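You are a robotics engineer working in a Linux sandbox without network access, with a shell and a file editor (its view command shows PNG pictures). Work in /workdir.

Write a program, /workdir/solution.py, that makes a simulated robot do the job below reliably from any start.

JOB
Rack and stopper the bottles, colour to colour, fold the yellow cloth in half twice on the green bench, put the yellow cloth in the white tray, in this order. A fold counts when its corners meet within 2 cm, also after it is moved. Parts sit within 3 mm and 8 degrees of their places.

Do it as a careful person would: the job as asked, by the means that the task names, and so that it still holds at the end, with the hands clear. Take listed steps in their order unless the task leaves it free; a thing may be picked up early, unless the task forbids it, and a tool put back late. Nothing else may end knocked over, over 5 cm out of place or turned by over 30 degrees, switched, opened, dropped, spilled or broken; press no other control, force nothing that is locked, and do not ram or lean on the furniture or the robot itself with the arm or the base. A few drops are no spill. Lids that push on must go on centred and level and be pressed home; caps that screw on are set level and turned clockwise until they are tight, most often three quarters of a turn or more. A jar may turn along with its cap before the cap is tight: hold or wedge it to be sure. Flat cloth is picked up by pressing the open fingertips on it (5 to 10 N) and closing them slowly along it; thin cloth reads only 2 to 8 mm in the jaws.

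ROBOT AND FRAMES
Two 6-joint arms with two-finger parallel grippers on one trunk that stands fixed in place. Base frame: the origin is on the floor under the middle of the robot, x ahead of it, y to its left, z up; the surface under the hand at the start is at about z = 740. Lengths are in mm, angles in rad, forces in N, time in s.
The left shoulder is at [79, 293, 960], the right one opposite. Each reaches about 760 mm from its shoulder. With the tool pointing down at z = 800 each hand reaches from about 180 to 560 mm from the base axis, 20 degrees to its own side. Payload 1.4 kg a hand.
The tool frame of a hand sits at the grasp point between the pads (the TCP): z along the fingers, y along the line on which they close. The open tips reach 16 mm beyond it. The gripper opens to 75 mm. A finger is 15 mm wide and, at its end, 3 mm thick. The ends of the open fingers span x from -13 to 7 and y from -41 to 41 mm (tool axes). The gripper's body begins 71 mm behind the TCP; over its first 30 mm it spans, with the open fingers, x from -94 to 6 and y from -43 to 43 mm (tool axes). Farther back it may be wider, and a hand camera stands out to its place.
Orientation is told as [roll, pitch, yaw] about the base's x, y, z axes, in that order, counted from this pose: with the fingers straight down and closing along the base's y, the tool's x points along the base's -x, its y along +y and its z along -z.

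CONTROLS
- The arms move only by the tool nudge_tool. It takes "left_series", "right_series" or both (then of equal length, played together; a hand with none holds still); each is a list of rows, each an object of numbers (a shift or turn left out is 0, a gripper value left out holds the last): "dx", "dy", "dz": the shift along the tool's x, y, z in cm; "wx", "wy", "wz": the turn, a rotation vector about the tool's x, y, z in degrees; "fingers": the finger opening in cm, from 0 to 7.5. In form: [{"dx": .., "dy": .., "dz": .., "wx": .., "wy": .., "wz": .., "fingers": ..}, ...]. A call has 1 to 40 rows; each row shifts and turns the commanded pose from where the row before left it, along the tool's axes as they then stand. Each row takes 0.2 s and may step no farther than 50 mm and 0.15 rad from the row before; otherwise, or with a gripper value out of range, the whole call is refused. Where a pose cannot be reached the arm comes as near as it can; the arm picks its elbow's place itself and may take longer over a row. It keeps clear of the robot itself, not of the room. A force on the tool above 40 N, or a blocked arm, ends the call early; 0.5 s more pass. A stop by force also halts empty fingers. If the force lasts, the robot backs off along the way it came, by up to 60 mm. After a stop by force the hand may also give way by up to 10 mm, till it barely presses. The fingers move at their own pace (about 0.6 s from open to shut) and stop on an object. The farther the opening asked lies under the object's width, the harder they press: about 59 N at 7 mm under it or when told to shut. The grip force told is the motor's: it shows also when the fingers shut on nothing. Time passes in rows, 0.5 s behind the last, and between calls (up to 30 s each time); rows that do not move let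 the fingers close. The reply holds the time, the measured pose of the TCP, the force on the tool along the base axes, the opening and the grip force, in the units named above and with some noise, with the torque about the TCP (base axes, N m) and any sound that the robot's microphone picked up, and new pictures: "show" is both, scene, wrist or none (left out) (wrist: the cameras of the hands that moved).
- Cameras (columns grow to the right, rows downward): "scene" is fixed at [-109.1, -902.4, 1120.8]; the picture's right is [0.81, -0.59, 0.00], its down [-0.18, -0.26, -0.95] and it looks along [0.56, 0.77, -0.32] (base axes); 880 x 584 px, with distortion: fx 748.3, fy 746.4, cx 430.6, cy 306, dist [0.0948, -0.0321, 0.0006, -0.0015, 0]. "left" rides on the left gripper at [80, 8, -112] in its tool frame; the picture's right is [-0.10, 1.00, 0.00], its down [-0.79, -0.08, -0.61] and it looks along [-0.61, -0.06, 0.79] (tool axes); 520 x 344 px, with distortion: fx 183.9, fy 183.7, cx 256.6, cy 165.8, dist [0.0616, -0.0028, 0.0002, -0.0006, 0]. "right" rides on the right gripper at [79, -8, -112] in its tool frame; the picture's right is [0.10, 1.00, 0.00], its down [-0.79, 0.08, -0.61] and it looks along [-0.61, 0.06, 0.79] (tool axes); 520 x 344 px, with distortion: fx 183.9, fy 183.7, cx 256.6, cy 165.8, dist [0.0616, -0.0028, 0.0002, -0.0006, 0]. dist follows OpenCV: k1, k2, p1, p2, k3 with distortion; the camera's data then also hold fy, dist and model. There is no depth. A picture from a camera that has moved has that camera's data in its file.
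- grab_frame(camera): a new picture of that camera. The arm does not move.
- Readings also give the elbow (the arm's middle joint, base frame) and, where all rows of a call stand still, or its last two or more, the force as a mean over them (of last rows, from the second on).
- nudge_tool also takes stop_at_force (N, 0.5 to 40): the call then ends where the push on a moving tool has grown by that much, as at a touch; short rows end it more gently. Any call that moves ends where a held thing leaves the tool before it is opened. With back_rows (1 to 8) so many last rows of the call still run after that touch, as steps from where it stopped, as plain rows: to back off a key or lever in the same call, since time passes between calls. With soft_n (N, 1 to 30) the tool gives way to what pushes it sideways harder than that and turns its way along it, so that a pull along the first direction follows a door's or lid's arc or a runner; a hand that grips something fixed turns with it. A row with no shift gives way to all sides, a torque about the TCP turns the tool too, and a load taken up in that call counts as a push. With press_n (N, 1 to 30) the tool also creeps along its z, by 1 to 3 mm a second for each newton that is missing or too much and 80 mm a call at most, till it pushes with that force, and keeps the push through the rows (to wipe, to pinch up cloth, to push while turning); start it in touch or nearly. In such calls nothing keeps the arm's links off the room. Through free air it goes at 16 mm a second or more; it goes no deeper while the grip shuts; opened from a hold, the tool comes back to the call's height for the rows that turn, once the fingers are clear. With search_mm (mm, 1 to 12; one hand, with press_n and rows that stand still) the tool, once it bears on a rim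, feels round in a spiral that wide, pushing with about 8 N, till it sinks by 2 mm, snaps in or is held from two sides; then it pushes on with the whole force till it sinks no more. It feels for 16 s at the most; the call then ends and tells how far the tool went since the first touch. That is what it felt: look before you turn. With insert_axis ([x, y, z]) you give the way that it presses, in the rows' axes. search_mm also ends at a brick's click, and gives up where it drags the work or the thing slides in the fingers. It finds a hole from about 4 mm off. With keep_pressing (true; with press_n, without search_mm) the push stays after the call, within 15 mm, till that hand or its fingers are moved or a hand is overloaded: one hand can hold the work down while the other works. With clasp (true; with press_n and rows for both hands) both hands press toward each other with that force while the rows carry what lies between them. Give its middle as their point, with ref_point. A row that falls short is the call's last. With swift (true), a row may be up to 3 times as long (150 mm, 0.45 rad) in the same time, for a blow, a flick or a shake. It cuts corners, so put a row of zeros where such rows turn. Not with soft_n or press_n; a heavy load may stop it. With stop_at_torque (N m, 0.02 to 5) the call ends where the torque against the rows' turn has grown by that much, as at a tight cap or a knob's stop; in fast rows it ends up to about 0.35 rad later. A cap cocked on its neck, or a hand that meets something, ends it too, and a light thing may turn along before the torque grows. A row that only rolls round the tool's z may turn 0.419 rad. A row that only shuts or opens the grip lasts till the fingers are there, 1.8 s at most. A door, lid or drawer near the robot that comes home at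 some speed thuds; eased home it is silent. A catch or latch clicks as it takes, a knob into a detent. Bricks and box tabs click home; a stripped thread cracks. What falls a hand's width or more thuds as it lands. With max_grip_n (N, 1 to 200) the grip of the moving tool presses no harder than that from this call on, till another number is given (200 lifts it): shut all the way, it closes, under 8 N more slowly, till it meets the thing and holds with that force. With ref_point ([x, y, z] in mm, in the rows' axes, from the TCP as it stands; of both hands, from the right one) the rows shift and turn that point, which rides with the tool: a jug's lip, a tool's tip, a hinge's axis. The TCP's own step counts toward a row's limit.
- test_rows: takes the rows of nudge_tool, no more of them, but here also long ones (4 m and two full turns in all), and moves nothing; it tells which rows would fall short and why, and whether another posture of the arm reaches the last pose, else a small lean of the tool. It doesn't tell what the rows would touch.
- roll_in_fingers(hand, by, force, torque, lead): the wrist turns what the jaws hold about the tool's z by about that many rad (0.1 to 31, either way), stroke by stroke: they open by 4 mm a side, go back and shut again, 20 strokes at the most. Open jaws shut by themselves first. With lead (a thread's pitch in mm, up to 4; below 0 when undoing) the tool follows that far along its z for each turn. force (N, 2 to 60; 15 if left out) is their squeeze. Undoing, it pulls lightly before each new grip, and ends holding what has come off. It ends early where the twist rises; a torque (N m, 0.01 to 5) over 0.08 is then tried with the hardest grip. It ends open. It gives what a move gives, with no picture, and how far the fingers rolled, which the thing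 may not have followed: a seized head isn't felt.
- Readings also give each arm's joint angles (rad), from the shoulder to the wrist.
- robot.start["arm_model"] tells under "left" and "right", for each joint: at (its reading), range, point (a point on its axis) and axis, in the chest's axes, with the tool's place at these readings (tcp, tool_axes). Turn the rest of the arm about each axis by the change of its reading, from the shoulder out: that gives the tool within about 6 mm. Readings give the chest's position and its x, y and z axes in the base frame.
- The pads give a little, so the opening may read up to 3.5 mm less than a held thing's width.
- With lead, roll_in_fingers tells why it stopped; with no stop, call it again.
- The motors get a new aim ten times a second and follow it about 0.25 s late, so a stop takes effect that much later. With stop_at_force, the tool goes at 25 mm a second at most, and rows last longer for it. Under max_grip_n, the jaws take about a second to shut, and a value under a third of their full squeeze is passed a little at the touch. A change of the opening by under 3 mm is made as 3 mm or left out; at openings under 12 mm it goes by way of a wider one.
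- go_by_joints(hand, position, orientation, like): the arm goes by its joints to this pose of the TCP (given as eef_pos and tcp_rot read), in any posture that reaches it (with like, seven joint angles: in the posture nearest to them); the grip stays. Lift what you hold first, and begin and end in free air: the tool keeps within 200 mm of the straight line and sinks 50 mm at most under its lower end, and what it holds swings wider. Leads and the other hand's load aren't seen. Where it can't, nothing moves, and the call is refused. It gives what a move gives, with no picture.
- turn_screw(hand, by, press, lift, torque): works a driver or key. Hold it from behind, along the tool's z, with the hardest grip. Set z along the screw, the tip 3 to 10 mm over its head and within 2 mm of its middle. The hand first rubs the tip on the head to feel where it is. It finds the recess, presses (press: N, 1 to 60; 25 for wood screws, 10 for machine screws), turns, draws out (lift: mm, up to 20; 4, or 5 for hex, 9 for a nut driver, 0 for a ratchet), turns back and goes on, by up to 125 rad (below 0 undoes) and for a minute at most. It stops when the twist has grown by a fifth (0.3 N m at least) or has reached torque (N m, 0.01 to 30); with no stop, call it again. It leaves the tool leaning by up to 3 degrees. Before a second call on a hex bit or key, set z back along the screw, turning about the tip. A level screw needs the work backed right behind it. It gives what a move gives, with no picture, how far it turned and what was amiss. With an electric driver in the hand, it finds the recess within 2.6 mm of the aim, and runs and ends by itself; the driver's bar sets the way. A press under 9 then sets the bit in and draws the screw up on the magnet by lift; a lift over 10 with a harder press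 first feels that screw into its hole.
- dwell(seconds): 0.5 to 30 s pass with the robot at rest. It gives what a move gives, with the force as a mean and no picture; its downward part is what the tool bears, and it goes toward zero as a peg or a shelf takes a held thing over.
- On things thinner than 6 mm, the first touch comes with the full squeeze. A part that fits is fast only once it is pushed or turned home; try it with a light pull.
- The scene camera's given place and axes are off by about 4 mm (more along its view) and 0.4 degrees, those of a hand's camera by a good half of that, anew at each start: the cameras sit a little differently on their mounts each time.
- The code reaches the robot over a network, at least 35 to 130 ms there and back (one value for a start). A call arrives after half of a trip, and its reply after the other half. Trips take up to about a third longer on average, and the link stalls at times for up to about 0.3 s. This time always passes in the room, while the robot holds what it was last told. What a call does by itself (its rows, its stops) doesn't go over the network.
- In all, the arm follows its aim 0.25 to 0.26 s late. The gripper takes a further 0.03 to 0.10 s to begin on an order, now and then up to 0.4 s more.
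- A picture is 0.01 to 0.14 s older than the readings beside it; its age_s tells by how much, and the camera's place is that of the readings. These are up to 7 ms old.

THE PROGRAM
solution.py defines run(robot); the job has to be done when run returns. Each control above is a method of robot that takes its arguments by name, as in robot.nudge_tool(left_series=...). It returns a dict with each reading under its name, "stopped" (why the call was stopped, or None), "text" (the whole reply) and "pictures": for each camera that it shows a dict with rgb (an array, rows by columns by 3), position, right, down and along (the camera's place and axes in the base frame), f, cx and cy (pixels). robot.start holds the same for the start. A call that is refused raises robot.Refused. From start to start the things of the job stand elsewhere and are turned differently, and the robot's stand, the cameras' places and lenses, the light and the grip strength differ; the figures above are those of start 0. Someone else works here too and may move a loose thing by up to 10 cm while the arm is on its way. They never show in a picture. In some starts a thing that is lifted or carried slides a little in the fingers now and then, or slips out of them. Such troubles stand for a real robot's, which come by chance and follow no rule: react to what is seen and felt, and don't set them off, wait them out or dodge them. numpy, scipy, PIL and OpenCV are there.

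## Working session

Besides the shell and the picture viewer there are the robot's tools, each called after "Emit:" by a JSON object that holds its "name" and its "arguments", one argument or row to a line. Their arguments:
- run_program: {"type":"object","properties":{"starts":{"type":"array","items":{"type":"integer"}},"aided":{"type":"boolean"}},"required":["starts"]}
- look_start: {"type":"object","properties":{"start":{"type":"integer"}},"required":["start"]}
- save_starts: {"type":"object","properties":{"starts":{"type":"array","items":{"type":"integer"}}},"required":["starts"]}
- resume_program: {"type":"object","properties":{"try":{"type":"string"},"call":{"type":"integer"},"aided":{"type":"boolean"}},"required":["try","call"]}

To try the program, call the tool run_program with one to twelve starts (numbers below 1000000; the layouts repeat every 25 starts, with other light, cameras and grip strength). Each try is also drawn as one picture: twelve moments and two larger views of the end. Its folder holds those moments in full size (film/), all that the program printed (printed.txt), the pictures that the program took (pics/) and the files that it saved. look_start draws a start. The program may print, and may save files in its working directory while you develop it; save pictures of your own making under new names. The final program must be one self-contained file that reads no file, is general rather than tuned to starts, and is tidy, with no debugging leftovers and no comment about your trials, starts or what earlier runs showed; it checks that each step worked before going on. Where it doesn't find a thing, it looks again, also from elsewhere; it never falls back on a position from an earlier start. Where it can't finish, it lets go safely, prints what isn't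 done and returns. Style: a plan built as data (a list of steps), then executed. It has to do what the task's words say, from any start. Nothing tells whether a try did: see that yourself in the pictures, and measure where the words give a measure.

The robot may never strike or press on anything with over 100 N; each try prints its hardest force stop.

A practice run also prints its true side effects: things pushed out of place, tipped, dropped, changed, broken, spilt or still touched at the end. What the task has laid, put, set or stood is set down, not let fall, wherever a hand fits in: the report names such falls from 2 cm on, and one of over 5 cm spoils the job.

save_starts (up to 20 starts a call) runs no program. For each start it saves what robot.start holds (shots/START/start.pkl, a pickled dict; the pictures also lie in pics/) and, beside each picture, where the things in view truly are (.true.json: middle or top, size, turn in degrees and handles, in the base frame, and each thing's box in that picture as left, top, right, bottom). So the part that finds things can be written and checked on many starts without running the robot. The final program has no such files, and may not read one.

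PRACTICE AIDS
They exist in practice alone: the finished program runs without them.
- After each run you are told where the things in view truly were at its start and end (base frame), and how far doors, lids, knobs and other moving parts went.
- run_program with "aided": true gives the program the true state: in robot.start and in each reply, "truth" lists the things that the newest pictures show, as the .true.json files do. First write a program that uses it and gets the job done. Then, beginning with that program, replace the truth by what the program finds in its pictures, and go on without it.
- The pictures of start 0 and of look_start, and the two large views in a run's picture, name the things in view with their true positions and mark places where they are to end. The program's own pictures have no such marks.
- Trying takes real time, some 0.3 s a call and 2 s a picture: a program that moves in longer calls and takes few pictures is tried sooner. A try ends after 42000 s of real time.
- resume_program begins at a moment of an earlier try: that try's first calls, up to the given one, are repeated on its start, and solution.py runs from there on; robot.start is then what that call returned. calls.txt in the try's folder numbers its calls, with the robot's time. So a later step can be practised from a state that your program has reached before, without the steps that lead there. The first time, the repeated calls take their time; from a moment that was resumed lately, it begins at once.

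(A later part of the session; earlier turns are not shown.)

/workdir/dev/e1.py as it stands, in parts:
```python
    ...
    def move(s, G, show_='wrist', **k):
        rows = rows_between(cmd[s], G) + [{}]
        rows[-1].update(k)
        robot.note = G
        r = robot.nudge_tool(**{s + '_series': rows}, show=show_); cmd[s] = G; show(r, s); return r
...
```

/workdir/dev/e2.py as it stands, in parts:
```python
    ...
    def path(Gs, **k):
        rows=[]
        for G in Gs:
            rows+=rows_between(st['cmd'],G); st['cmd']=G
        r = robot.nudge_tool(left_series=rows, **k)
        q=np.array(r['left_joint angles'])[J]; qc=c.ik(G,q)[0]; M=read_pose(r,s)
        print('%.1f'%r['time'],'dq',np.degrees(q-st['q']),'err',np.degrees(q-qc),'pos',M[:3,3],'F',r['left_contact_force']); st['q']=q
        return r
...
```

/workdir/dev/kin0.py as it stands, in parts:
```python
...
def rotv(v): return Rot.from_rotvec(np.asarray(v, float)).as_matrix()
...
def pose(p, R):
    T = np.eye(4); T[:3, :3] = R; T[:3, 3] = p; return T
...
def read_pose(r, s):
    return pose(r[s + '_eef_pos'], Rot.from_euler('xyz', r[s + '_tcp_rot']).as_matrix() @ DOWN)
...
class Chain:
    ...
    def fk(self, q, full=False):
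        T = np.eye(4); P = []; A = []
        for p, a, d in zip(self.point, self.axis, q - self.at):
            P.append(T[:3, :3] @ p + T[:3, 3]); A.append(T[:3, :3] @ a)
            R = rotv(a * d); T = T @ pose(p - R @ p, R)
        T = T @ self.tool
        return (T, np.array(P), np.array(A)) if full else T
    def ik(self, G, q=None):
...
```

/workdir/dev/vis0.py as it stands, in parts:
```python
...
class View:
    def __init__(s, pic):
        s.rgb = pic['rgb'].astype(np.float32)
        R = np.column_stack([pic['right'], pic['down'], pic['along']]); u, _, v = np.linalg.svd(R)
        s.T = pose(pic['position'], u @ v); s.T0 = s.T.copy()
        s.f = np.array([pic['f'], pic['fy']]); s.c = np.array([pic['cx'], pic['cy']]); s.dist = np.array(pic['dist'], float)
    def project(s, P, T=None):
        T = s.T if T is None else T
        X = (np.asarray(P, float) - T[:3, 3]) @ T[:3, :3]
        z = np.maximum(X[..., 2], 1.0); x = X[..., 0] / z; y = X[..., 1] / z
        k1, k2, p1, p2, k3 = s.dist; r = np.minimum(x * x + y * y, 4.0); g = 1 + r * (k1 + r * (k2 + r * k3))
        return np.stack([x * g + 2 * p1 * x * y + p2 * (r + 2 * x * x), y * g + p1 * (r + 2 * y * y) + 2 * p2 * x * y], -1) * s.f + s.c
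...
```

```bash
cd /workdir/dev && cat > t_k.py <<'EOF'
from vis0 import *
L=pickle.load(open('../runs/003_start5/log.pkl','rb'))
c=Chain(L[0][2],'left'); cmd=read_pose(L[0][2],'left'); X=[];Y=[]
for name,k,r,dt,G in L[1:]:
    for w in k.get('left_series',[]):
        cmd=cmd@pose(np.array([w['dx'],w['dy'],w['dz']])*10,rotv(np.radians([w['wx'],w['wy'],w['wz']])))
    q=np.array(r['left_joint angles'])[J]; qc=c.ik(cmd,q)[0]
    T,P,A=c.fk(q,True); tau=np.cross(A,(T[:3,3]-P)/1000)@r['left_contact_force']+A@r['left_moment']
    X.append(q-qc);Y.append(tau)
X=np.array(X);Y=np.array(Y)
for j in range(6):
    p=np.polyfit(X[:,j],Y[:,j],1); print(j,p,np.std(Y[:,j]-np.polyval(p,X[:,j])).round(3),np.std(Y[:,j]).round(3))
print(L[-2][2]['text'][:300])
# finger outline
from PIL import Image
L=pickle.load(open('../runs/002_start5/log.pkl','rb'))
P=[r for n,k,r,dt,G in L if 'left' in r.get('pictures',{})]
ims=[]
for r in (P[9],P[-1],P[-2]):
    v=View(r['pictures']['left']); M=read_pose(r,'left'); w=r['left_grip_width']/2
    I=cv2.resize(np.clip(v.rgb**.7*6,0,255).astype(np.uint8),None,fx=3,fy=3,interpolation=cv2.INTER_CUBIC)
    for sg in (-1,1):
        F=np.array([[0,0,16],[0,3,16],[-6,3,16],[-6,0,16]]),np.array([[6,0,16],[6,3,16],[6,8,-15],[6,22,-65],[6,0,-65]])
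        for f,col in zip(F,[(255,0,0),(0,255,255)]):
            f=(f+[0,w,0])*[1,sg,1]; q=v.project(f@M[:3,:3].T+M[:3,3]); cv2.polylines(I,[((q+.5)*3-.5).round().astype(np.int32)],True,col,1)
    ims.append(I[120*3:300*3,115*3:415*3])
cv2.imwrite('../pics/a.png',np.vstack([np.hstack(ims[:2]),np.hstack([ims[2],ims[2]*0])])[...,::-1])
EOF
python3 t_k.py
```

```text
0 [35.27  0.02] 0.205 0.249
1 [39.09 -0.07] 0.394 0.558
2 [44.96  0.11] 0.681 0.814
3 [-9.5   0.08] 0.475 0.479
4 [-5.62  0.01] 0.095 0.104
5 [6.99 0.01] 0.043 0.054
time: 70.3
left_eef_pos: [450.4, 361.3, 843.2]
left_tcp_rot: [0.007, -0.393, 0.157]
left_contact_force: [-0.9, 0.1, 1.9]
left_mean force: [0.1, -0.26, 1.34]
left_moment: [0.03, 0.04, 0.03]
left_grip_width: 75.0
left_finger_force: 0.0
left_joint angles: [-0.152, 0.4, 0.0, 1.911, 0.438, 1.58, 0.003]
l
```

View /workdir/pics/a.png

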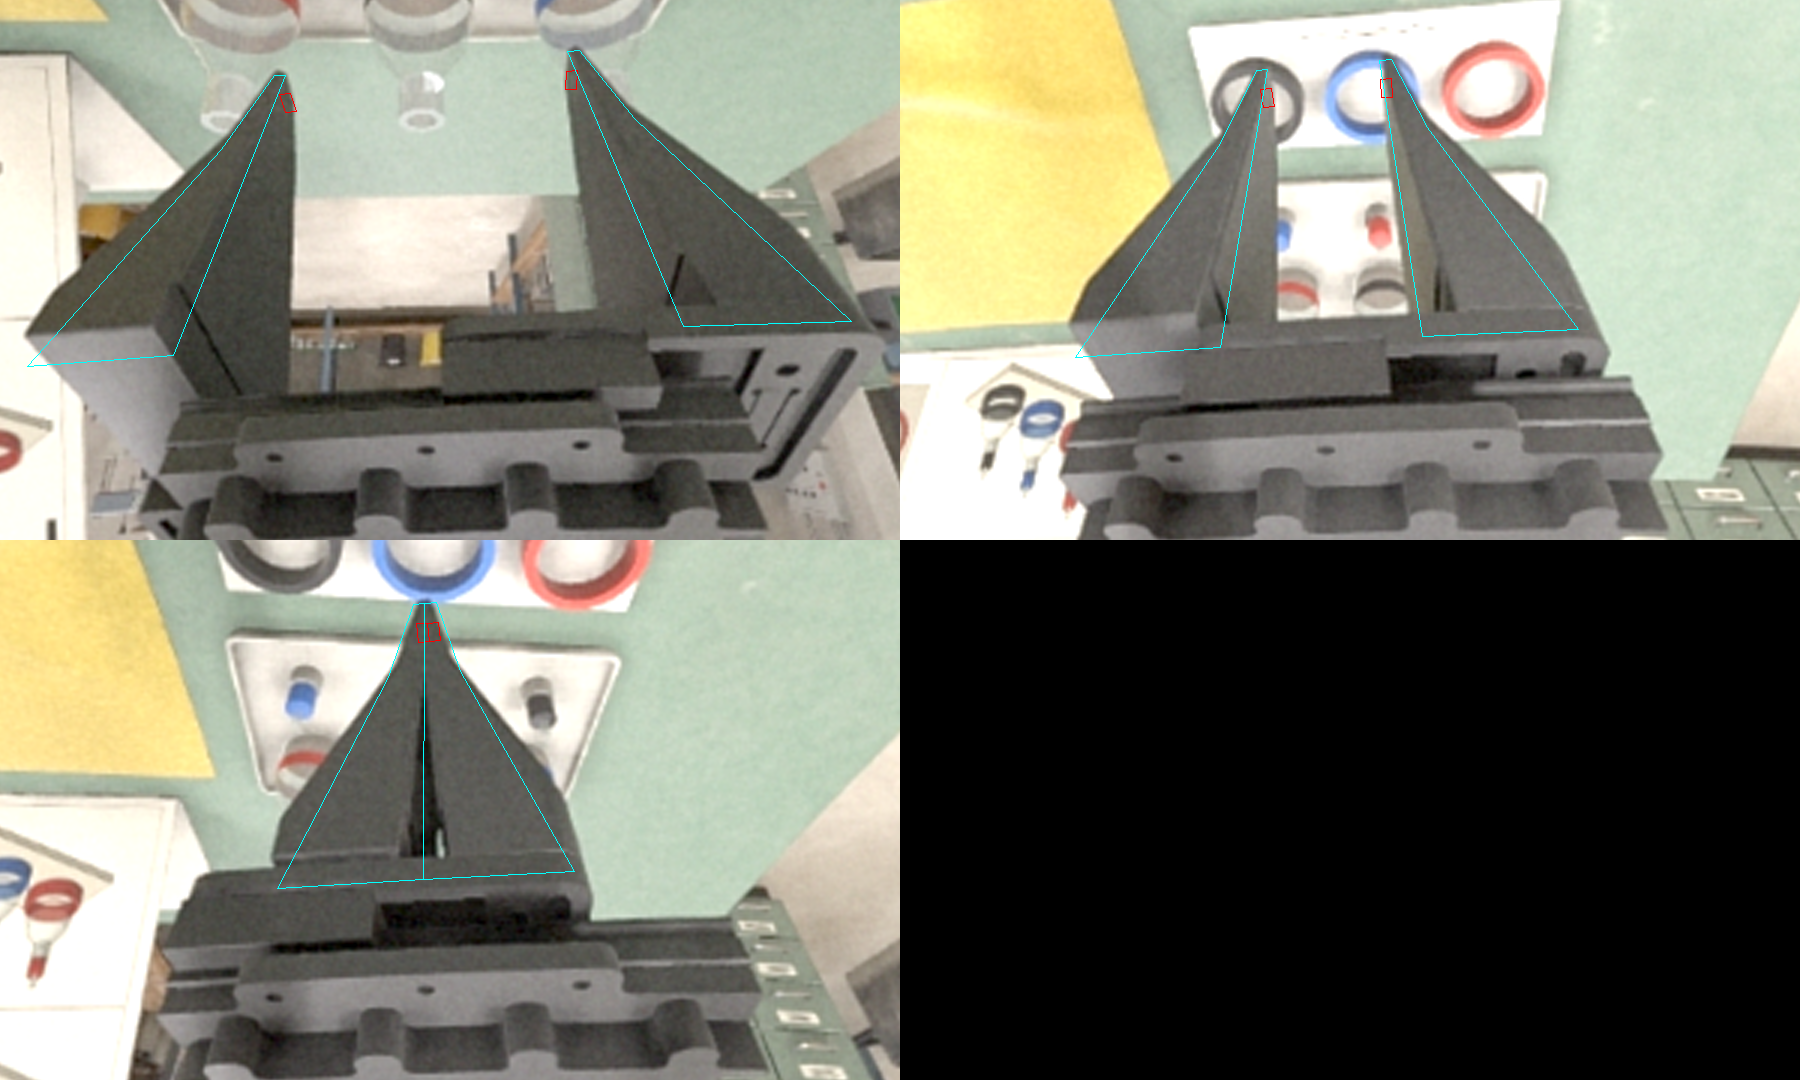

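```bash
cd /workdir
cat > dev/m1_base.py <<'EOF'
"""Rack and stopper three bottles, fold a cloth twice and lay it in a tray."""
import cv2
import numpy as np
from scipy.ndimage import gaussian_filter1d, map_coordinates
from scipy.spatial.transform import Rotation

BENCH = 740.0
UP = np.array([0.0, 0.0, 1.0])
FINGERS_DOWN = np.diag([-1.0, 1.0, -1.0])
SIDES = ("left", "right")
COLOURS = ("red", "blue", "black")


class Trouble(Exception):
    """A step did not work out."""


# ---------------------------------------------------------------- geometry

def turn(vector):
    return cv2.Rodrigues(np.array(vector, float))[0]


def turn_of(matrix):
    return Rotation.from_matrix(matrix).as_rotvec()


def pose(position, axes=np.eye(3)):
    frame = np.eye(4)
    frame[:3, :3], frame[:3, 3] = axes, position
    return frame


def inverse(frame):
    return pose(-frame[:3, :3].T @ frame[:3, 3], frame[:3, :3].T)


def apply(frame, points):
    return np.asarray(points, float) @ frame[:3, :3].T + frame[:3, 3]


def shifted(frame, shift, rotation=(0, 0, 0)):
    """The frame moved, and turned about its own origin, in the outer axes."""
    return pose(frame[:3, 3] + shift, turn(rotation) @ frame[:3, :3])


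def gap(a, b):
    """Shift and turn that lead from frame a to frame b."""
    return np.r_[b[:3, 3] - a[:3, 3], turn_of(b[:3, :3] @ a[:3, :3].T)]


def unit(vectors):
    return vectors / np.maximum(np.linalg.norm(vectors, axis=-1, keepdims=True), 1e-9)


def bearing(vector):
    return float(np.degrees(np.arctan2(vector[1], vector[0])))


def aim(tilt, heading):
    """Tool axes with the fingers leaning toward a heading; they close level, across it."""
    return turn(UP * np.radians(heading)) @ turn([0, -np.radians(tilt), 0]) @ FINGERS_DOWN


def circle(radius, height, angles):
    return np.c_[radius * np.cos(angles), radius * np.sin(angles), np.full(len(angles), height)]


def line(a, b, step=30.0, rows=None):
    """Poses from a to b, about a step apart, that ease in and out."""
    way = gap(a, b)
    length = max(np.linalg.norm(way[:3]), 300 * np.linalg.norm(way[3:]))
    rows = rows or int(np.ceil(1.3 * length / step)) + 1
    time = np.arange(1, rows + 1) / rows
    share = 0.4 * time + 0.6 * time * time * (3 - 2 * time)
    return [shifted(a, s * way[:3], s * way[3:]) for s in share]


# ---------------------------------------------------------------- arms

class Arm:
    """One arm: its joints, what its readings are off by, and how it trails its command."""

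    JOINTS = [0, 1, 3, 4, 5, 6]
    OFFSET, SAG, BASE, SLACK, MOUNT = slice(0, 6), slice(6, 9), slice(9, 15), slice(15, 21), slice(21, 27)
    SPREAD = np.r_[np.radians([1.5, 2, 2, 4, 2.5, 2.5]), np.radians([0.7, 0.7, 0.7]),
                   5, 5, 6, np.radians([0.7, 0.7, 0.3]),
                   1.2, 1.2, 1.2, np.radians([0.3, 0.3, 0.3]),
                   1.5, 1.5, 1.5, np.radians([0.2, 0.2, 0.2])]
    FRICTION = np.radians([0.28, 0.75, 0.75, 0.55, 0.35, 0.35])

    def __init__(self, side, start):
        model = start["arm_model"][side]
        chest = pose(start["chest position"], np.array(start["chest axes"]).T)
        self.side = side
        self.home = np.array(model["at"])[self.JOINTS]
        self.range = np.array(model["range"])[self.JOINTS]
        self.points = apply(chest, np.array(model["point"])[self.JOINTS])
        self.axes = unit(np.array(model["axis"])[self.JOINTS] @ chest[:3, :3].T)
        self.tool = chest @ pose(model["tcp"], Rotation.from_matrix(np.array(model["tool_axes"]).T).as_matrix())
        self.base = self.points[0]
        self.error = np.zeros(len(self.SPREAD))
        self.lag = np.array([-self.FRICTION, self.FRICTION])
        self.take(start)
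        self.command = self.read
        self.lead = np.zeros(6)
        self.opening = self.width
        self.load = None

    def take(self, reply):
        side = self.side
        self.q = np.array(reply[side + "_joint angles"])[self.JOINTS]
        self.read = pose(reply[side + "_eef_pos"],
                         Rotation.from_euler("xyz", reply[side + "_tcp_rot"]).as_matrix() @ FINGERS_DOWN)
        self.q = self.solve(self.read, self.q)[0]
        self.width = reply[side + "_grip_width"]
        self.force = np.array(reply[side + "_contact_force"])

    def chain(self, q):
        """The tool's pose at these joint angles, and each joint's point and axis."""
        frame, points, axes = np.eye(4), [], []
        for point, axis, angle in zip(self.points, self.axes, q - self.home):
            points.append(frame[:3, :3] @ point + frame[:3, 3])
            axes.append(frame[:3, :3] @ axis)
            rotation = turn(axis * angle)
            frame = frame @ pose(point - rotation @ point, rotation)
        return frame @ self.tool, np.array(points), np.array(axes)

    def jacobian(self, q):
        tool, points, axes = self.chain(q)
        return tool, np.vstack([np.cross(axes, tool[:3, 3] - points).T, axes.T])

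    def solve(self, goal, q):
        """Joint angles that read as this pose, and how far they fall short."""
        weight = np.array([1, 1, 1, 200, 200, 200])
        for _ in range(40):
            tool, jacobian = self.jacobian(q)
            miss = gap(tool, goal) * weight
            if np.linalg.norm(miss) < 0.02:
                break
            jacobian = jacobian * weight[:, None]
            change = jacobian.T @ np.linalg.solve(jacobian @ jacobian.T + 20 * np.eye(6), miss)
            q = np.clip(q + change * min(1, 0.3 / np.abs(change).max()), *self.range.T)
        return q, np.linalg.norm(miss)

    def truly(self, q, error=None):
        """Where the tool truly is when the joints read q."""
        error = self.error if error is None else error
        tool, points, _ = self.chain(q)
        outward = unit((points[3] - self.base) * [1, 1, 0])
        levers = np.array([(points[3] - points[1]) / 400, (points[2] - points[3]) / 250,
                           (points[3] - tool[:3, 3]) / 150]) @ outward
        sag = np.r_[0, levers * error[self.SAG], 0, 0]
        tool = self.chain(q + error[self.OFFSET] + sag)[0]
        base, slack = error[self.BASE], error[self.SLACK]
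        tool = pose(self.base + base[:3], turn(base[3:])) @ pose(-self.base) @ tool
        return shifted(tool, slack[:3], slack[3:])

    @property
    def pose(self):
        return self.truly(self.q)

    def joints_for(self, goal, q=None):
        """Joint readings at which the tool truly has this pose, and how far they fall short."""
        q, miss = self.q if q is None else q, 0.0
        for _ in range(3):
            q, miss = self.solve(self.chain(q)[0] @ inverse(self.truly(q)) @ goal, q)
        return q, miss

    def room(self, goal):
        """How far, in degrees, the joints stay from their limits and from a stretched elbow."""
        seed = self.home.copy()
        seed[0] = self.axes[0, 2] * np.radians(self.heading_to(goal[:3, 3]))
        q, miss = self.joints_for(goal, seed)
        if miss > 1:
            return -miss
        return float(np.degrees(min(np.min(q - self.range[:, 0]), np.min(self.range[:, 1] - q), q[2] - 0.35)))

    def heading_to(self, point):
        return bearing(np.asarray(point)[:2] - self.base[:2])

    def rows_to(self, postures, leads):
        """Rows for nudge_tool that command these postures; None where a step is too long."""
        rows, command = [], self.command
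        for q, lead in zip(postures, leads):
            goal = self.chain(q + lead)[0]
            step = inverse(command) @ goal
            shift, rotation = step[:3, 3], turn_of(step[:3, :3])
            excess = max(np.linalg.norm(shift) / 49, np.linalg.norm(rotation) / 0.147, 1)
            shift, rotation = shift / excess, rotation / excess
            command = command @ pose(shift, turn(rotation))
            rows.append(dict(zip(("dx", "dy", "dz", "wx", "wy", "wz"),
                                 map(float, np.r_[shift / 10, np.degrees(rotation)]))))
        self.command = command
        return rows

    def plan(self, path):
        """Postures along a path, each with the lead that makes up for the joints' friction."""
        postures, leads, q, lead = [], [], self.q, self.lead
        for goal in path:
            last, q = q, self.joints_for(goal, q)[0]
            share = np.minimum(np.abs(q - last) / np.radians(0.15), 1)
            lead = lead + share * (np.where(q > last, self.lag[1], self.lag[0]) - lead)
            postures.append(q)
            leads.append(lead)
        return postures, leads

    def stretch(self):
        """How far each joint's command lies beyond its reading."""
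        return self.solve(self.command, self.q)[0] - self.q

    def learn(self, motion):
        """Note how the joints trailed in a free move that ended with this motion."""
        stretch = self.stretch()
        for joint in np.flatnonzero(np.abs(motion) > np.radians(0.4)):
            way = int(motion[joint] > 0)
            change = np.clip(stretch[joint] - self.lag[way, joint], -0.012, 0.012)
            self.lag[way, joint] += 0.5 * change
            self.lag[1 - way, joint] += 0.15 * change
EOF
cat > dev/m2_vision.py <<'EOF'


# ---------------------------------------------------------------- pictures

FINGER_TIP = np.array([[6, 0, 16], [6, 3, 16], [-8, 0, 16], [6, 8, -15], [6, 0, -15], [-24, 0, -15]])
FINGER_ROOT = np.array([[6, 8, -15], [6, 0, -15], [-24, 0, -15], [6, 24, -50], [6, 27, -66], [6, 0, -66],
                        [-88, 0, -66]])
PALM = np.array([[8, -64, -60], [8, 64, -60], [8, -45, -105], [8, 45, -105], [-30, -45, -150], [-30, 45, -150]])
EDGE_WEIGHTS = {"red": (1, -0.6, -0.6), "blue": (-1, -0.1, 0.8), "black": (-0.4, -0.4, -0.3),
                "white": (1.2, -1.2, 0.3)}
BENCH_COLOUR = np.array([118.0, 152.0, 128.0])


def ramp(values, low, high):
    return np.clip((values - low) / (high - low), 0, 1)


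def sample(image, pixels):
    return map_coordinates(image, [pixels[..., 1], pixels[..., 0]], order=1, mode="nearest")


class View:
    """A picture, the pose of its camera and what of it the grippers hide."""

    def __init__(self, picture):
        axes = np.column_stack([picture["right"], picture["down"], picture["along"]])
        self.given = pose(picture["position"], Rotation.from_matrix(axes).as_matrix())
        self.camera = self.given
        self.focal = np.array([picture["f"], picture.get("fy", picture["f"])])
        self.centre = np.array([picture["cx"], picture["cy"]])
        self.distortion = np.array(picture.get("dist", np.zeros(5)), float)
        self.rgb = self.balanced(np.asarray(picture["rgb"], np.float32))
        self.hidden = np.zeros(self.rgb.shape[:2], np.uint8)
        red, green, blue = cv2.GaussianBlur(self.rgb, (0, 0), 0.6).transpose(2, 0, 1)
        total = red + green + blue + 30
        self.shares = {
            "red": ramp((red - np.maximum(green, blue)) / total, 0.14, 0.26),
            "blue": ramp((blue - np.maximum(red, green)) / total, 0.07, 0.15),
            "yellow": ramp((np.minimum(red, green) - blue) / total, 0.07, 0.13) * (red > 0.95 * green),
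        }
        plain = 1 - np.maximum(self.shares["red"], self.shares["blue"])
        self.shares["black"] = ramp(np.maximum(np.maximum(red, green), blue), 100, 78) * plain
        self.shares["white"] = (ramp((green - red) / total, 0.045, 0.02) * ramp(green, 70, 100)
                                * plain * (1 - self.shares["yellow"]))

    @staticmethod
    def balanced(rgb):
        """The picture with its brightness and colour cast set by the green bench."""
        red, green, blue = rgb.transpose(2, 0, 1)
        bench = (green > 1.1 * red) & (green > 1.05 * blue) & (green > 70)
        if bench.mean() < 0.02:
            return rgb
        return rgb * np.clip(BENCH_COLOUR / np.median(rgb[bench], axis=0), 0.7, 1.45).astype(np.float32)

    @property
    def eye(self):
        return self.camera[:3, 3]

    def project(self, points, camera=None):
        camera = self.camera if camera is None else camera
        local = (np.asarray(points, float) - camera[:3, 3]) @ camera[:3, :3]
        depth = np.maximum(local[..., 2], 1.0)
        x, y = local[..., 0] / depth, local[..., 1] / depth
        k1, k2, p1, p2, k3 = self.distortion
        square = np.minimum(x * x + y * y, 4.0)
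        radial = 1 + square * (k1 + square * (k2 + square * k3))
        return np.stack([x * radial + 2 * p1 * x * y + p2 * (square + 2 * x * x),
                         y * radial + 2 * p2 * x * y + p1 * (square + 2 * y * y)], -1) * self.focal + self.centre

    def rays(self, pixels):
        matrix = np.array([[self.focal[0], 0, self.centre[0]], [0, self.focal[1], self.centre[1]], [0, 0, 1]])
        flat = cv2.undistortPoints(np.asarray(pixels, float).reshape(-1, 1, 2), matrix, self.distortion)
        return np.c_[flat.reshape(-1, 2), np.ones(len(flat))] @ self.camera[:3, :3].T

    def on_plane(self, pixels, height):
        rays = self.rays(pixels)
        return self.eye + rays * ((height - self.eye[2]) / np.minimum(rays[:, 2], -1e-3))[:, None]

    def hide(self, points, margin=2):
        """Mark the convex hull of these points as hidden."""
        points = points[(points - self.eye) @ self.camera[:3, 2] > 10]
        if len(points) > 2:
            hull = cv2.convexHull(np.clip(self.project(points), -4000, 4000).round().astype(np.int32))
            cv2.fillConvexPoly(self.hidden, hull, 1)
            cv2.polylines(self.hidden, [hull], True, 1, 2 * margin)

    def hide_gripper(self, tool, width, margin=2):
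        for hull in (FINGER_TIP, FINGER_ROOT):
            for side in (-1, 1):
                self.hide(apply(tool, (hull + [0, width / 2, 0]) * [1, side, 1]), margin)
        self.hide(apply(tool, PALM), margin)

    def shows(self, pixels):
        size = np.array(self.hidden.shape[::-1])
        inside = np.all((pixels > 2) & (pixels < size - 3), axis=-1)
        cells = np.clip(pixels, 0, size - 1).round().astype(int)
        return inside & (self.hidden[cells[..., 1], cells[..., 0]] == 0)

    def edges(self, colour, points, inward, reach):
        """Look across an outline for the colour's edge: its pixels, normals and where there was one."""
        pixels = self.project(points)
        along = unit(self.project(points + 0.2 * np.cross(inward, unit(points - self.eye))) - pixels)
        normals = along[:, ::-1] * [-1, 1]
        normals *= np.sign(np.sum((self.project(points + 0.2 * inward) - pixels) * normals, 1))[:, None]
        steps = np.arange(-reach - 1.5, reach + 1.51, 0.25)
        across = pixels[:, None] + steps[None, :, None] * normals[:, None]
        image = self.rgb @ np.array(EDGE_WEIGHTS[colour], np.float32)
        profile = sum(sample(image, across + k * along[:, None]) for k in (-1, 0, 1)) / 3
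        slope = 4 * gaussian_filter1d(profile, 2.6, axis=1, order=1, mode="nearest")
        best, each = np.argmax(slope[:, 6:-6], 1) + 6, np.arange(len(points))
        before, peak, after = slope[each, best - 1], slope[each, best], slope[each, best + 1]
        offset = steps[best] + 0.125 * np.clip((before - after) / np.minimum(before - 2 * peak + after, -1e-6), -1, 1)
        found = pixels + offset[:, None] * normals
        sharp = (peak > 6) & (peak >= before) & (peak >= after)
        coloured = sample(self.shares[colour], found + 1.5 * normals) > 0.25
        return found, normals, sharp & coloured & self.shows(found)


# ---------------------------------------------------------------- things

RING_OUTER, RING_INNER, RING_FLOOR, RING_TOP = 28.8, 23.35, 10.0, 26.0
BOTTLE_RADIUS, BAND_LOW, BAND_HIGH, BOTTLE_SHOULDER, BOTTLE_TOP, NECK_RADIUS = 22.3, 20.0, 30.1, 42.0, 78.0, 8.5
HEAD_RADIUS, HEAD_LOW, HEAD_HIGH, STOPPER_TOP = 8.25, 13.4, 28.2, 42.0
TRAY_HALF, TRAY_RIM, TRAY_FLOOR = np.array([135.0, 120.0]), 25.0, 4.0
WORK_AREA = np.array([[300.0, -650.0], [720.0, 600.0]])


class Thing:
    """A rigid thing on the bench; place is the x, y, z of its foot and its turn about z."""

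    SOLIDS = {"ring": [(RING_OUTER, RING_TOP)], "stopper": [(HEAD_RADIUS, HEAD_HIGH), (2.5, STOPPER_TOP)],
              "bottle": [(BOTTLE_RADIUS, BOTTLE_SHOULDER), (NECK_RADIUS, BOTTLE_TOP)], "tray": []}
    LEVEL = {"ring": RING_TOP, "bottle": 25.0, "stopper": 21.0, "tray": 15.0}

    def __init__(self, kind, colour):
        self.kind, self.colour = kind, colour
        self.name = f"{colour} {kind}"
        self.place = np.array([0, 0, BENCH + (TRAY_FLOOR if kind in ("bottle", "stopper") else 0), 0.0])
        self.known = self.seen = self.held = False
        self.seat = self.guest = None

    @property
    def foot(self):
        return self.place[:3].copy()

    @property
    def frame(self):
        return pose(self.place[:3], turn(UP * self.place[3]))

    def outline(self, eye):
        """Points on the edges of its colour as seen from eye, and the way into the colour, in its frame."""
        pieces = self.tray_edges(eye) if self.kind == "tray" else self.round_edges(eye)
        points, along, hint = (np.vstack([np.broadcast_to(piece[k], piece[0].shape) for piece in pieces])
                               for k in range(3))
        inward = unit(np.cross(along, points - eye))
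        return points, inward * np.sign(np.sum(inward * hint, 1))[:, None]

    def round_edges(self, eye):
        distance, toward = np.hypot(eye[0], eye[1]), np.arctan2(eye[1], eye[0])
        angles = np.radians(np.arange(-176, 180, 16 if self.kind == "stopper" else 8))
        facing = np.cos(angles)

        def arc(radius, height, where, outward, upward):
            radial = circle(1, 0, toward + angles[where])
            return radial * radius + UP * height, np.cross(UP, radial), outward * radial + upward * UP

        def flanks(radius, low, high):
            half = np.arccos(min(radius / distance, 1))
            radial = circle(1, 0, toward + np.repeat([-half, half], 4))
            return radial * radius + np.tile(np.linspace(low + 3, high - 3, 4), 2)[:, None] * UP, UP, -radial

        if self.kind == "bottle":
            near = facing > BOTTLE_RADIUS / distance + 0.12
            return [arc(BOTTLE_RADIUS, BAND_LOW, near, 0, 1), arc(BOTTLE_RADIUS, BAND_HIGH, near, 0, -1)]
        if self.kind == "stopper":
            return [arc(HEAD_RADIUS, HEAD_LOW, facing > HEAD_RADIUS / distance + 0.1, -1, 1),
                    arc(HEAD_RADIUS, HEAD_HIGH, (facing < 0) & (facing > -0.8), -1, -1),
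                    flanks(HEAD_RADIUS, HEAD_LOW, HEAD_HIGH)]
        near = facing - RING_OUTER / distance
        pieces = [arc(RING_OUTER, RING_FLOOR, near > 0.05, -1, 1), arc(RING_OUTER, RING_TOP, near < -0.05, -1, -1)]
        if distance > 2.5 * RING_OUTER:
            pieces.append(flanks(RING_OUTER, RING_FLOOR, RING_TOP))
        if self.guest is None:
            for height, other in ((RING_TOP, RING_FLOOR), (RING_FLOOR, RING_TOP)):
                rim = circle(RING_INNER, height, toward + angles)
                through = eye + (rim - eye) * (other - eye[2]) / (height - eye[2])
                pieces.append(arc(RING_INNER, height, np.hypot(*through.T[:2]) < RING_INNER - 1.5, 1, 0))
        return pieces

    @staticmethod
    def tray_edges(eye):
        pieces = []
        for axis in (0, 1):
            for side in (-1, 1):
                outward, along = side * np.eye(3)[axis], np.eye(3)[1 - axis]
                facing = eye @ outward > TRAY_HALF[axis]
                stations = np.linspace(-1, 1, 16)[:, None] * (TRAY_HALF[1 - axis] - 20)
                height = 1.0 if facing else TRAY_RIM - 0.5
                pieces.append((outward * TRAY_HALF[axis] + stations * along + UP * height, along, -outward))
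        return pieces

    def hides(self, points, eye, frame=None):
        """Which of these points lie behind it."""
        back = inverse(self.frame if frame is None else frame)
        eye, covered = apply(back, eye), np.zeros(len(points), bool)
        rays = apply(back, points) - eye
        square = np.sum(rays[:, :2] ** 2, 1) + 1e-9
        nearest = -(rays[:, :2] @ eye[:2]) / square
        miss = np.sum((eye[:2] + nearest[:, None] * rays[:, :2]) ** 2, 1)
        for radius, top in self.SOLIDS[self.kind]:
            half = np.sqrt(np.maximum((radius + 0.7) ** 2 - miss, 0) / square)
            enter, leave = np.maximum(nearest - half, 0), np.minimum(nearest + half, 1)
            heights = eye[2] + np.array([enter, leave]) * rays[:, 2]
            covered |= (enter < leave) & (heights.min(0) < top + 0.7) & (heights.max(0) > 0)
        return covered


def match(view, thing, points, inward, shifts):
    """How well the outline, moved by each shift, parts the thing's colour from the rest; 0 to 1."""
    depth = max(2.2, 1.3 * np.linalg.norm(points.mean(0) - view.eye) / view.focal[0])
    inner, outer = (view.project(points + side * depth * inward + shifts[:, None]) for side in (1, -1))
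    shown = view.shows(inner) & view.shows(outer)
    share = view.shares[thing.colour]
    contrast = (sample(share, inner) * (1 - sample(share, outer))) * shown
    return contrast.sum(1) / np.maximum(shown.sum(1), 0.6 * len(points))


def grid(reach, step):
    steps = np.arange(-reach, reach + step / 2, step)
    x, y = np.meshgrid(steps, steps)
    return np.c_[x.ravel(), y.ravel(), np.zeros(x.size)]
EOF
cat > dev/m3_world.py <<'EOF'


# ---------------------------------------------------------------- the world as estimated

class World:
    """A Kalman filter over the arms' errors and the things' places, fed by the hands' pictures."""

    EDGE_NOISE = 0.45

    def __init__(self, arms):
        self.arms = arms
        self.things = {thing.name: thing for thing in
                       [Thing(kind, colour) for kind in ("ring", "bottle", "stopper") for colour in COLOURS]
                       + [Thing("tray", "white")]}
        self.state = np.concatenate([arm.error for arm in arms.values()]
                                    + [thing.place for thing in self.things.values()])
        self.cover = np.eye(len(self.state))
        self.slots, start = {}, 0
        for arm in arms.values():
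            slot = self.slots[arm] = np.arange(start, start + len(arm.error))
            arm.error = self.state[start:slot[-1] + 1]
            self.cover[slot, slot] = arm.SPREAD ** 2
            start += len(slot)
        for thing in self.things.values():
            self.slots[thing] = np.arange(start, start + 4)
            thing.place = self.state[start:start + 4]
            start += 4
        self.last = {arm: arm.read for arm in arms.values()}

    def __getitem__(self, name):
        return self.things[name]

    def put(self, thing, place, spread, height_spread=0.3):
        """Forget what was known of a thing's place and assume this one."""
        slot = self.slots[thing]
        thing.place[:len(place)] = place
        self.cover[slot, :] = self.cover[:, slot] = 0
        self.cover[slot, slot] = np.square([spread, spread, height_spread, 0.3])
        thing.known = True

    def age(self, arm):
        """The play in an arm changes as it moves; things may creep a little."""
        way = gap(self.last[arm], arm.read)
        self.last[arm] = arm.read
        kept = 0.99 * np.exp(-(np.linalg.norm(way[:3]) + 200 * np.linalg.norm(way[3:])) / 120)
        slot = self.slots[arm][arm.SLACK]
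        self.state[slot] *= kept
        self.cover[slot, :] *= kept
        self.cover[:, slot] *= kept
        self.cover[slot, slot] += (1 - kept ** 2) * arm.SPREAD[arm.SLACK] ** 2
        for thing in self.things.values():
            slot = self.slots[thing][:2]
            self.cover[slot, slot] += (0.1 if thing.seat is None else 0.3) ** 2

    @staticmethod
    def camera(arm, view, error=None):
        mount = (arm.error if error is None else error)[arm.MOUNT]
        return arm.truly(arm.q, error) @ shifted(inverse(arm.read) @ view.given, mount[:3], mount[3:])

    def slopes(self, arm, place_of):
        """How a pose that depends on the arm's errors changes with the state."""
        here, slopes = place_of(arm.error), np.zeros((6, len(self.state)))
        for k, spread in enumerate(arm.SPREAD):
            error = arm.error.copy()
            error[k] += 0.01 * spread
            slopes[:, self.slots[arm][k]] = gap(here, place_of(error)) / (0.01 * spread)
        return slopes

    @staticmethod
    def pixel_slopes(view, points, normals):
        """How the pixels of these points move along the normals as the points move."""
        pixels = view.project(points)
        return np.column_stack([np.sum((view.project(points + 0.01 * axis) - pixels) * normals, 1) / 0.01
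                                for axis in np.eye(3)])

    def linearise(self, view, camera_slopes, thing, local, pixels, normals):
        points = apply(thing.frame, local)
        pull = self.pixel_slopes(view, points, normals)
        slopes = -np.c_[pull, np.cross(points - view.eye, pull)] @ camera_slopes
        slopes[:, self.slots[thing]] += np.c_[pull, np.cross(points - thing.foot, pull)[:, 2]]
        return slopes, np.sum((pixels - view.project(points)) * normals, 1)

    def correct(self, prior, slopes, misses, noise):
        """One Gauss-Newton step from the prior state; returns the covariance that it leaves."""
        slopes, misses = slopes / noise[:, None], misses / noise
        cover = np.linalg.solve(np.eye(len(prior)) + self.cover @ slopes.T @ slopes, self.cover)
        self.state[:] = prior + cover @ slopes.T @ (misses + slopes @ (self.state - prior))
        return (cover + cover.T) / 2

    def touch(self, arm, point, height, noise=1.0):
        """Take in that this point of the tool rests at a known height."""
        self.age(arm)
        slopes = self.slopes(arm, lambda error: arm.truly(arm.q, error) @ pose(point))[2:3]
        miss = np.array([height - apply(arm.pose, point)[2]])
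        self.cover = self.correct(self.state.copy(), slopes, miss, np.array([noise]))

    def outline(self, view, thing, frame=None):
        """The thing's outline in the base frame, without what other things hide."""
        frame = thing.frame if frame is None else frame
        local, inward = thing.outline(apply(inverse(frame), view.eye))
        points = apply(frame, local)
        clear = np.ones(len(points), bool)
        for other in self.things.values():
            if other is not thing and other.known and not other.held and other is not thing.seat:
                clear &= ~other.hides(points, view.eye)
        for arm in self.arms.values():
            if arm.load and arm.load.thing is not thing:
                clear &= ~arm.load.thing.hides(points, view.eye, arm.pose @ arm.load.frame)
        return points[clear], inward[clear] @ frame[:3, :3].T

    def search_near(self, view, thing, reach):
        """The best place near the one assumed and its score; None if that is out of sight."""
        points, inward = self.outline(view, thing)
        if np.sum(view.shows(view.project(points))) < (10 if thing.kind == "stopper" else 18):
            return None
        shifts = grid(reach, max(1.0, reach / 12))
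        scores = match(view, thing, points, inward, shifts)
        best = np.argmax(scores - 0.1 * np.linalg.norm(shifts, axis=1) / reach)
        return thing.place + np.r_[shifts[best], 0], scores[best]

    def search_all(self, view, thing):
        """The best place anywhere on the bench, and its score."""
        rows, columns = np.nonzero((view.shares[thing.colour] > 0.6) & (view.hidden == 0))
        best = (thing.place.copy(), 0.0)
        if len(rows) < 8:
            return best
        spots = view.on_plane(np.c_[columns, rows], thing.place[2] + thing.LEVEL[thing.kind])[:, :2]
        spots = spots[np.all((spots > WORK_AREA[0]) & (spots < WORK_AREA[1]), axis=1)]
        tray = thing.kind == "tray"
        cells, counts = np.unique(np.round(spots / (70 if tray else 30)), axis=0, return_counts=True)
        shifts = grid(36, 4) if tray else grid(30, 1.5)
        for cell in cells[counts >= (60 if tray else 4)]:
            for angle in np.radians(np.arange(-90, 90, 6)) if tray else [0.0]:
                frame = pose(np.r_[cell * (70 if tray else 30), thing.place[2]], turn(UP * angle))
                local, inward = thing.outline(apply(inverse(frame), view.eye))
                pick = slice(None, None, 1 if thing.kind == "stopper" else 2)
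                scores = match(view, thing, apply(frame, local[pick]), inward[pick] @ frame[:3, :3].T, shifts)
                for other in self.things.values():
                    if other is not thing and other.known and not other.held and other.colour == thing.colour:
                        scores[np.linalg.norm((frame[:3, 3] + shifts - other.foot)[:, :2], axis=1) < 30] = 0
                if scores.max() > best[1]:
                    best = np.r_[frame[:3, 3] + shifts[scores.argmax()], angle], scores.max()
        return best

    def sight(self, view, thing, camera_slopes):
        """Where the picture roughly shows the thing, or None; a thing that was moved is placed anew."""
        if thing.known:
            spot = apply(thing.frame, [[0, 0, thing.LEVEL[thing.kind]]] * 2)
            pull = self.pixel_slopes(view, spot, np.eye(2))
            slopes = self.linearise(view, camera_slopes, thing, spot - thing.foot, np.zeros((2, 2)), np.eye(2))[0]
            slopes = np.linalg.pinv(pull[:, :2], 1e-3) @ slopes
            doubt = np.sqrt(np.linalg.eigvalsh(slopes @ self.cover @ slopes.T)[-1])
            near = self.search_near(view, thing, np.clip(3 * doubt + 2, 4, 45))
            if near is None or near[1] > 0.45:
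                return near and near[0]
            if thing.seat is not None:
                return None
        place, score = self.search_all(view, thing)
        if score < 0.62:
            return None
        moved = thing.known and thing.kind in ("bottle", "stopper")
        self.put(thing, place, 100, 2.0 if moved else 0.3)
        return place

    def observe(self, arm, picture, kinds=("ring", "bottle", "stopper")):
        """Take in a picture of this arm's camera and return its view."""
        self.age(arm)
        view = View(picture)
        view.camera = self.camera(arm, view)
        view.hide_gripper(arm.pose, arm.width)
        for other in self.arms.values():
            if other is not arm:
                view.hide_gripper(other.pose, other.width, 6)
        camera_slopes = self.slopes(arm, lambda error: self.camera(arm, view, error))
        sighted = {}
        for thing in self.things.values():
            thing.seen = False
            place = self.sight(view, thing, camera_slopes) if thing.kind in kinds and not thing.held else None
            if place is not None:
                level = np.array([[0, 0, thing.LEVEL[thing.kind]]] * 2)
                sighted[thing] = level, view.project(level + place[:3]), np.eye(2)
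        prior, cover = self.state.copy(), self.cover
        for reach in (None, None, 3.0, 2.0, 1.5, 1.5):
            rows = []
            for thing, rough in sighted.items():
                marks = rough if reach is None else self.marks(view, thing, reach)
                thing.seen = marks is not None
                if thing.seen:
                    rows.append(self.linearise(view, camera_slopes, thing, *marks))
            if not rows:
                self.state[:], cover = prior, self.cover
                break
            slopes, misses = np.vstack([r[0] for r in rows]), np.concatenate([r[1] for r in rows])
            noise = (np.full(len(misses), 1.5) if reach is None
                     else self.EDGE_NOISE * np.sqrt(1 + (misses / (0.25 * reach)) ** 2))
            cover = self.correct(prior, slopes, misses, noise)
            view.camera = self.camera(arm, view)
        self.cover = cover
        view.camera = self.camera(arm, view)
        return view

    def marks(self, view, thing, reach, frame=None):
        """The edges found for a thing: points in its frame, pixels and normals; None if too few."""
        frame = thing.frame if frame is None else frame
        points, inward = self.outline(view, thing, frame)
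        shown = view.shows(view.project(points))
        if shown.sum() < 6:
            return None
        pixels, normals, good = view.edges(thing.colour, points[shown], inward[shown], reach)
        if good.sum() < max(6, 0.45 * shown.sum()):
            return None
        return apply(inverse(frame), points[shown][good]), pixels[good], normals[good]
EOF
cat > dev/dbg.py <<'EOF'
import sys,pickle,glob,os,time,json
sys.path.insert(0,'/workdir/dev')
for f in sorted(glob.glob('/workdir/dev/m[0-9]_*.py')): exec(compile(open(f).read(),f,'exec'))
np.set_printoptions(suppress=True,linewidth=200,precision=2)
def overlay(world,view,Z=2,extra=()):
    I=cv2.resize(np.clip(view.rgb,0,255).astype(np.uint8),None,fx=Z,fy=Z,interpolation=cv2.INTER_CUBIC)
    px=lambda q:tuple(np.clip((q+.5)*Z-.5,-9999,9999).round().astype(int))
    cs,_=cv2.findContours(cv2.resize(view.hidden,None,fx=Z,fy=Z,interpolation=cv2.INTER_NEAREST),cv2.RETR_LIST,cv2.CHAIN_APPROX_NONE); cv2.drawContours(I,cs,-1,(0,200,200),1)
    for t in world.things.values():
        if t.known and not t.held:
            P,_=world.outline(view,t)
            for q in view.project(P): cv2.circle(I,px(q),1,(0,255,0) if t.seen else (255,0,255),-1)
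    for a in world.arms.values():
        if a.load:
            P,_=world.outline(view,a.load.thing,a.pose@a.load.frame)
            for q in view.project(P): cv2.circle(I,px(q),1,(255,255,0),-1)
    for P in extra:
        for q in view.project(P): cv2.circle(I,px(q),2,(255,0,0),-1)
    return I
def sheet(ims,cols,name='/workdir/pics/a.png'):
    h=max(i.shape[0] for i in ims); w=max(i.shape[1] for i in ims); rows=(len(ims)+cols-1)//cols
    S=np.zeros((h*rows,w*cols,3),np.uint8)
    for k,i in enumerate(ims): S[k//cols*h:k//cols*h+i.shape[0],k%cols*w:k%cols*w+i.shape[1]]=i
    cv2.imwrite(name,S[...,::-1])
def truthmap(tr):
    T={t['name']:t for t in tr}; out={}
    for i,c in enumerate(['black','blue','red']):
        if 'bottle rack' in T: out[c+' ring']=np.array(T['bottle rack']['centre'][:2])+[5,(i-1)*72]
        if c+' density bottle' in T: out[c+' bottle']=np.array(T[c+' density bottle']['centre'][:2])
        if c+' stopper' in T: out[c+' stopper']=np.array(T[c+' stopper']['centre'][:2])
    if 'cloth tray' in T: out['white tray']=np.array(T['cloth tray']['top'][:2])
    return out
def lastrun(): return sorted(glob.glob('/workdir/runs/*'))[-1]
EOF
cat > dev/t_w.py <<'EOF'
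from dbg import *
L=pickle.load(open('../runs/002_start5/log.pkl','rb')); st=L[0][2]
arms={s:Arm(s,st) for s in SIDES}; W=World(arms); tm=truthmap(st['truth']); ims=[]
S=pickle.load(open('poses5.pkl','rb')); k=0
for name,kw,r,dt,G in L[1:]:
    if 'left' not in r.get('pictures',{}): continue
    for a in arms.values(): a.take(r)
    t=time.time(); a=arms['left']; before=a.pose
    v=W.observe(a,r['pictures']['left'])
    print('%.2fs'%(time.time()-t),''.join('X' if t.seen else '.' for t in W.things.values()),'corr',gap(before,a.pose)*[1,1,1,57,57,57],'vs true',gap(S[k][3],v.camera)*[1,1,1,57,57,57] if k<len(S) else ''); k+=1
    ims.append(overlay(W,v,1))
for n,t in W.things.items(): print(n,t.known,t.place[:2]-tm[n],t.place[2].round(1),end='; ')
print(np.degrees(a.error[:9]),a.error[9:12],a.error[21:24])
sheet(ims,3)
EOF
cd dev; python3 t_w.py
```

```text
1.58s ..XXXXXXX. corr [-18.43  -4.28   2.6   -1.25   4.62   0.13] vs true [-18.31  -4.98   2.72   0.91  -0.2    0.9 ]
0.42s ..XXXXXXX. corr [-1.72  0.36 -2.22  0.    0.58 -1.12] vs true [-18.73  -1.72   2.59   0.62   0.13  -0.14]
0.43s ..XXXXX.X. corr [-3.18 -0.06  1.11  0.09  0.17 -0.09] vs true [-21.98  -1.1    3.08   0.63   0.41  -0.24]
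0.47s ..XXX..XX. corr [-6.8  -2.56 -0.23  0.11  0.11  0.32] vs true [-29.56  -2.26   3.32   0.79   0.37   0.39]
0.37s ..XXX..XX. corr [ 0.44  1.77 -1.79 -0.1  -0.04  0.6 ] vs true [-27.68  -1.35   4.34   0.6    0.52   0.62]
0.39s ..XX...XX. corr [ 0.43 -0.59 -2.09 -0.1   0.44 -0.63] vs true [-26.02  -0.83   3.63   0.48   0.64   0.3 ]
0.43s ..X...XXX. corr [ 0.11  0.46 -0.61 -0.27 -0.17  0.34] vs true [-26.42  -1.07   4.46   0.65   0.58   0.29]
0.47s ..X..XXXX. corr [-0.17 -0.64 -0.47  0.05 -0.11 -0.06] vs true [-27.77  -0.5    1.88   0.46   0.18   0.72]
0.27s .....XXXX. corr [-0.16  0.97  0.79 -0.    0.03 -0.2 ] vs true [-26.78   0.11   2.09   0.38   0.38   0.17]
0.17s .....X.... corr [ 0.14 -0.13 -0.69 -0.05  0.1   0.03] vs true [-24.3   -0.17   2.28   0.43   0.9    0.29]
0.35s ..XXX..XX. corr [ 0.08 -0.63  0.72  0.01 -0.01 -0.07] vs true 
0.34s ..XXXXX... corr [ 0.37  0.39 -0.23  0.06 -0.31  0.47] vs true 
red ring False [-445. -432.] 740.0; blue ring False [-445. -360.] 740.0; black ring True [-27.92   0.73] 740.6; red bottle True [-207.86  142.82] 743.3; blue bottle True [-208.15  -71.12] 743.7; black bottle True [-26.74   1.89] 744.1; red stopper True [-26.8    1.72] 744.2; blue stopper True [-26.79   1.26] 743.9; black stopper True [-27.     2.53] 744.3; white tray False [-510.  290.] 740.0; [-0.51 -1.3   1.57  4.62 -0.77 -1.04  0.59 -0.22 -0.59] [0.89 0.16 1.37] [ 1.14 -0.3  -0.27]
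```

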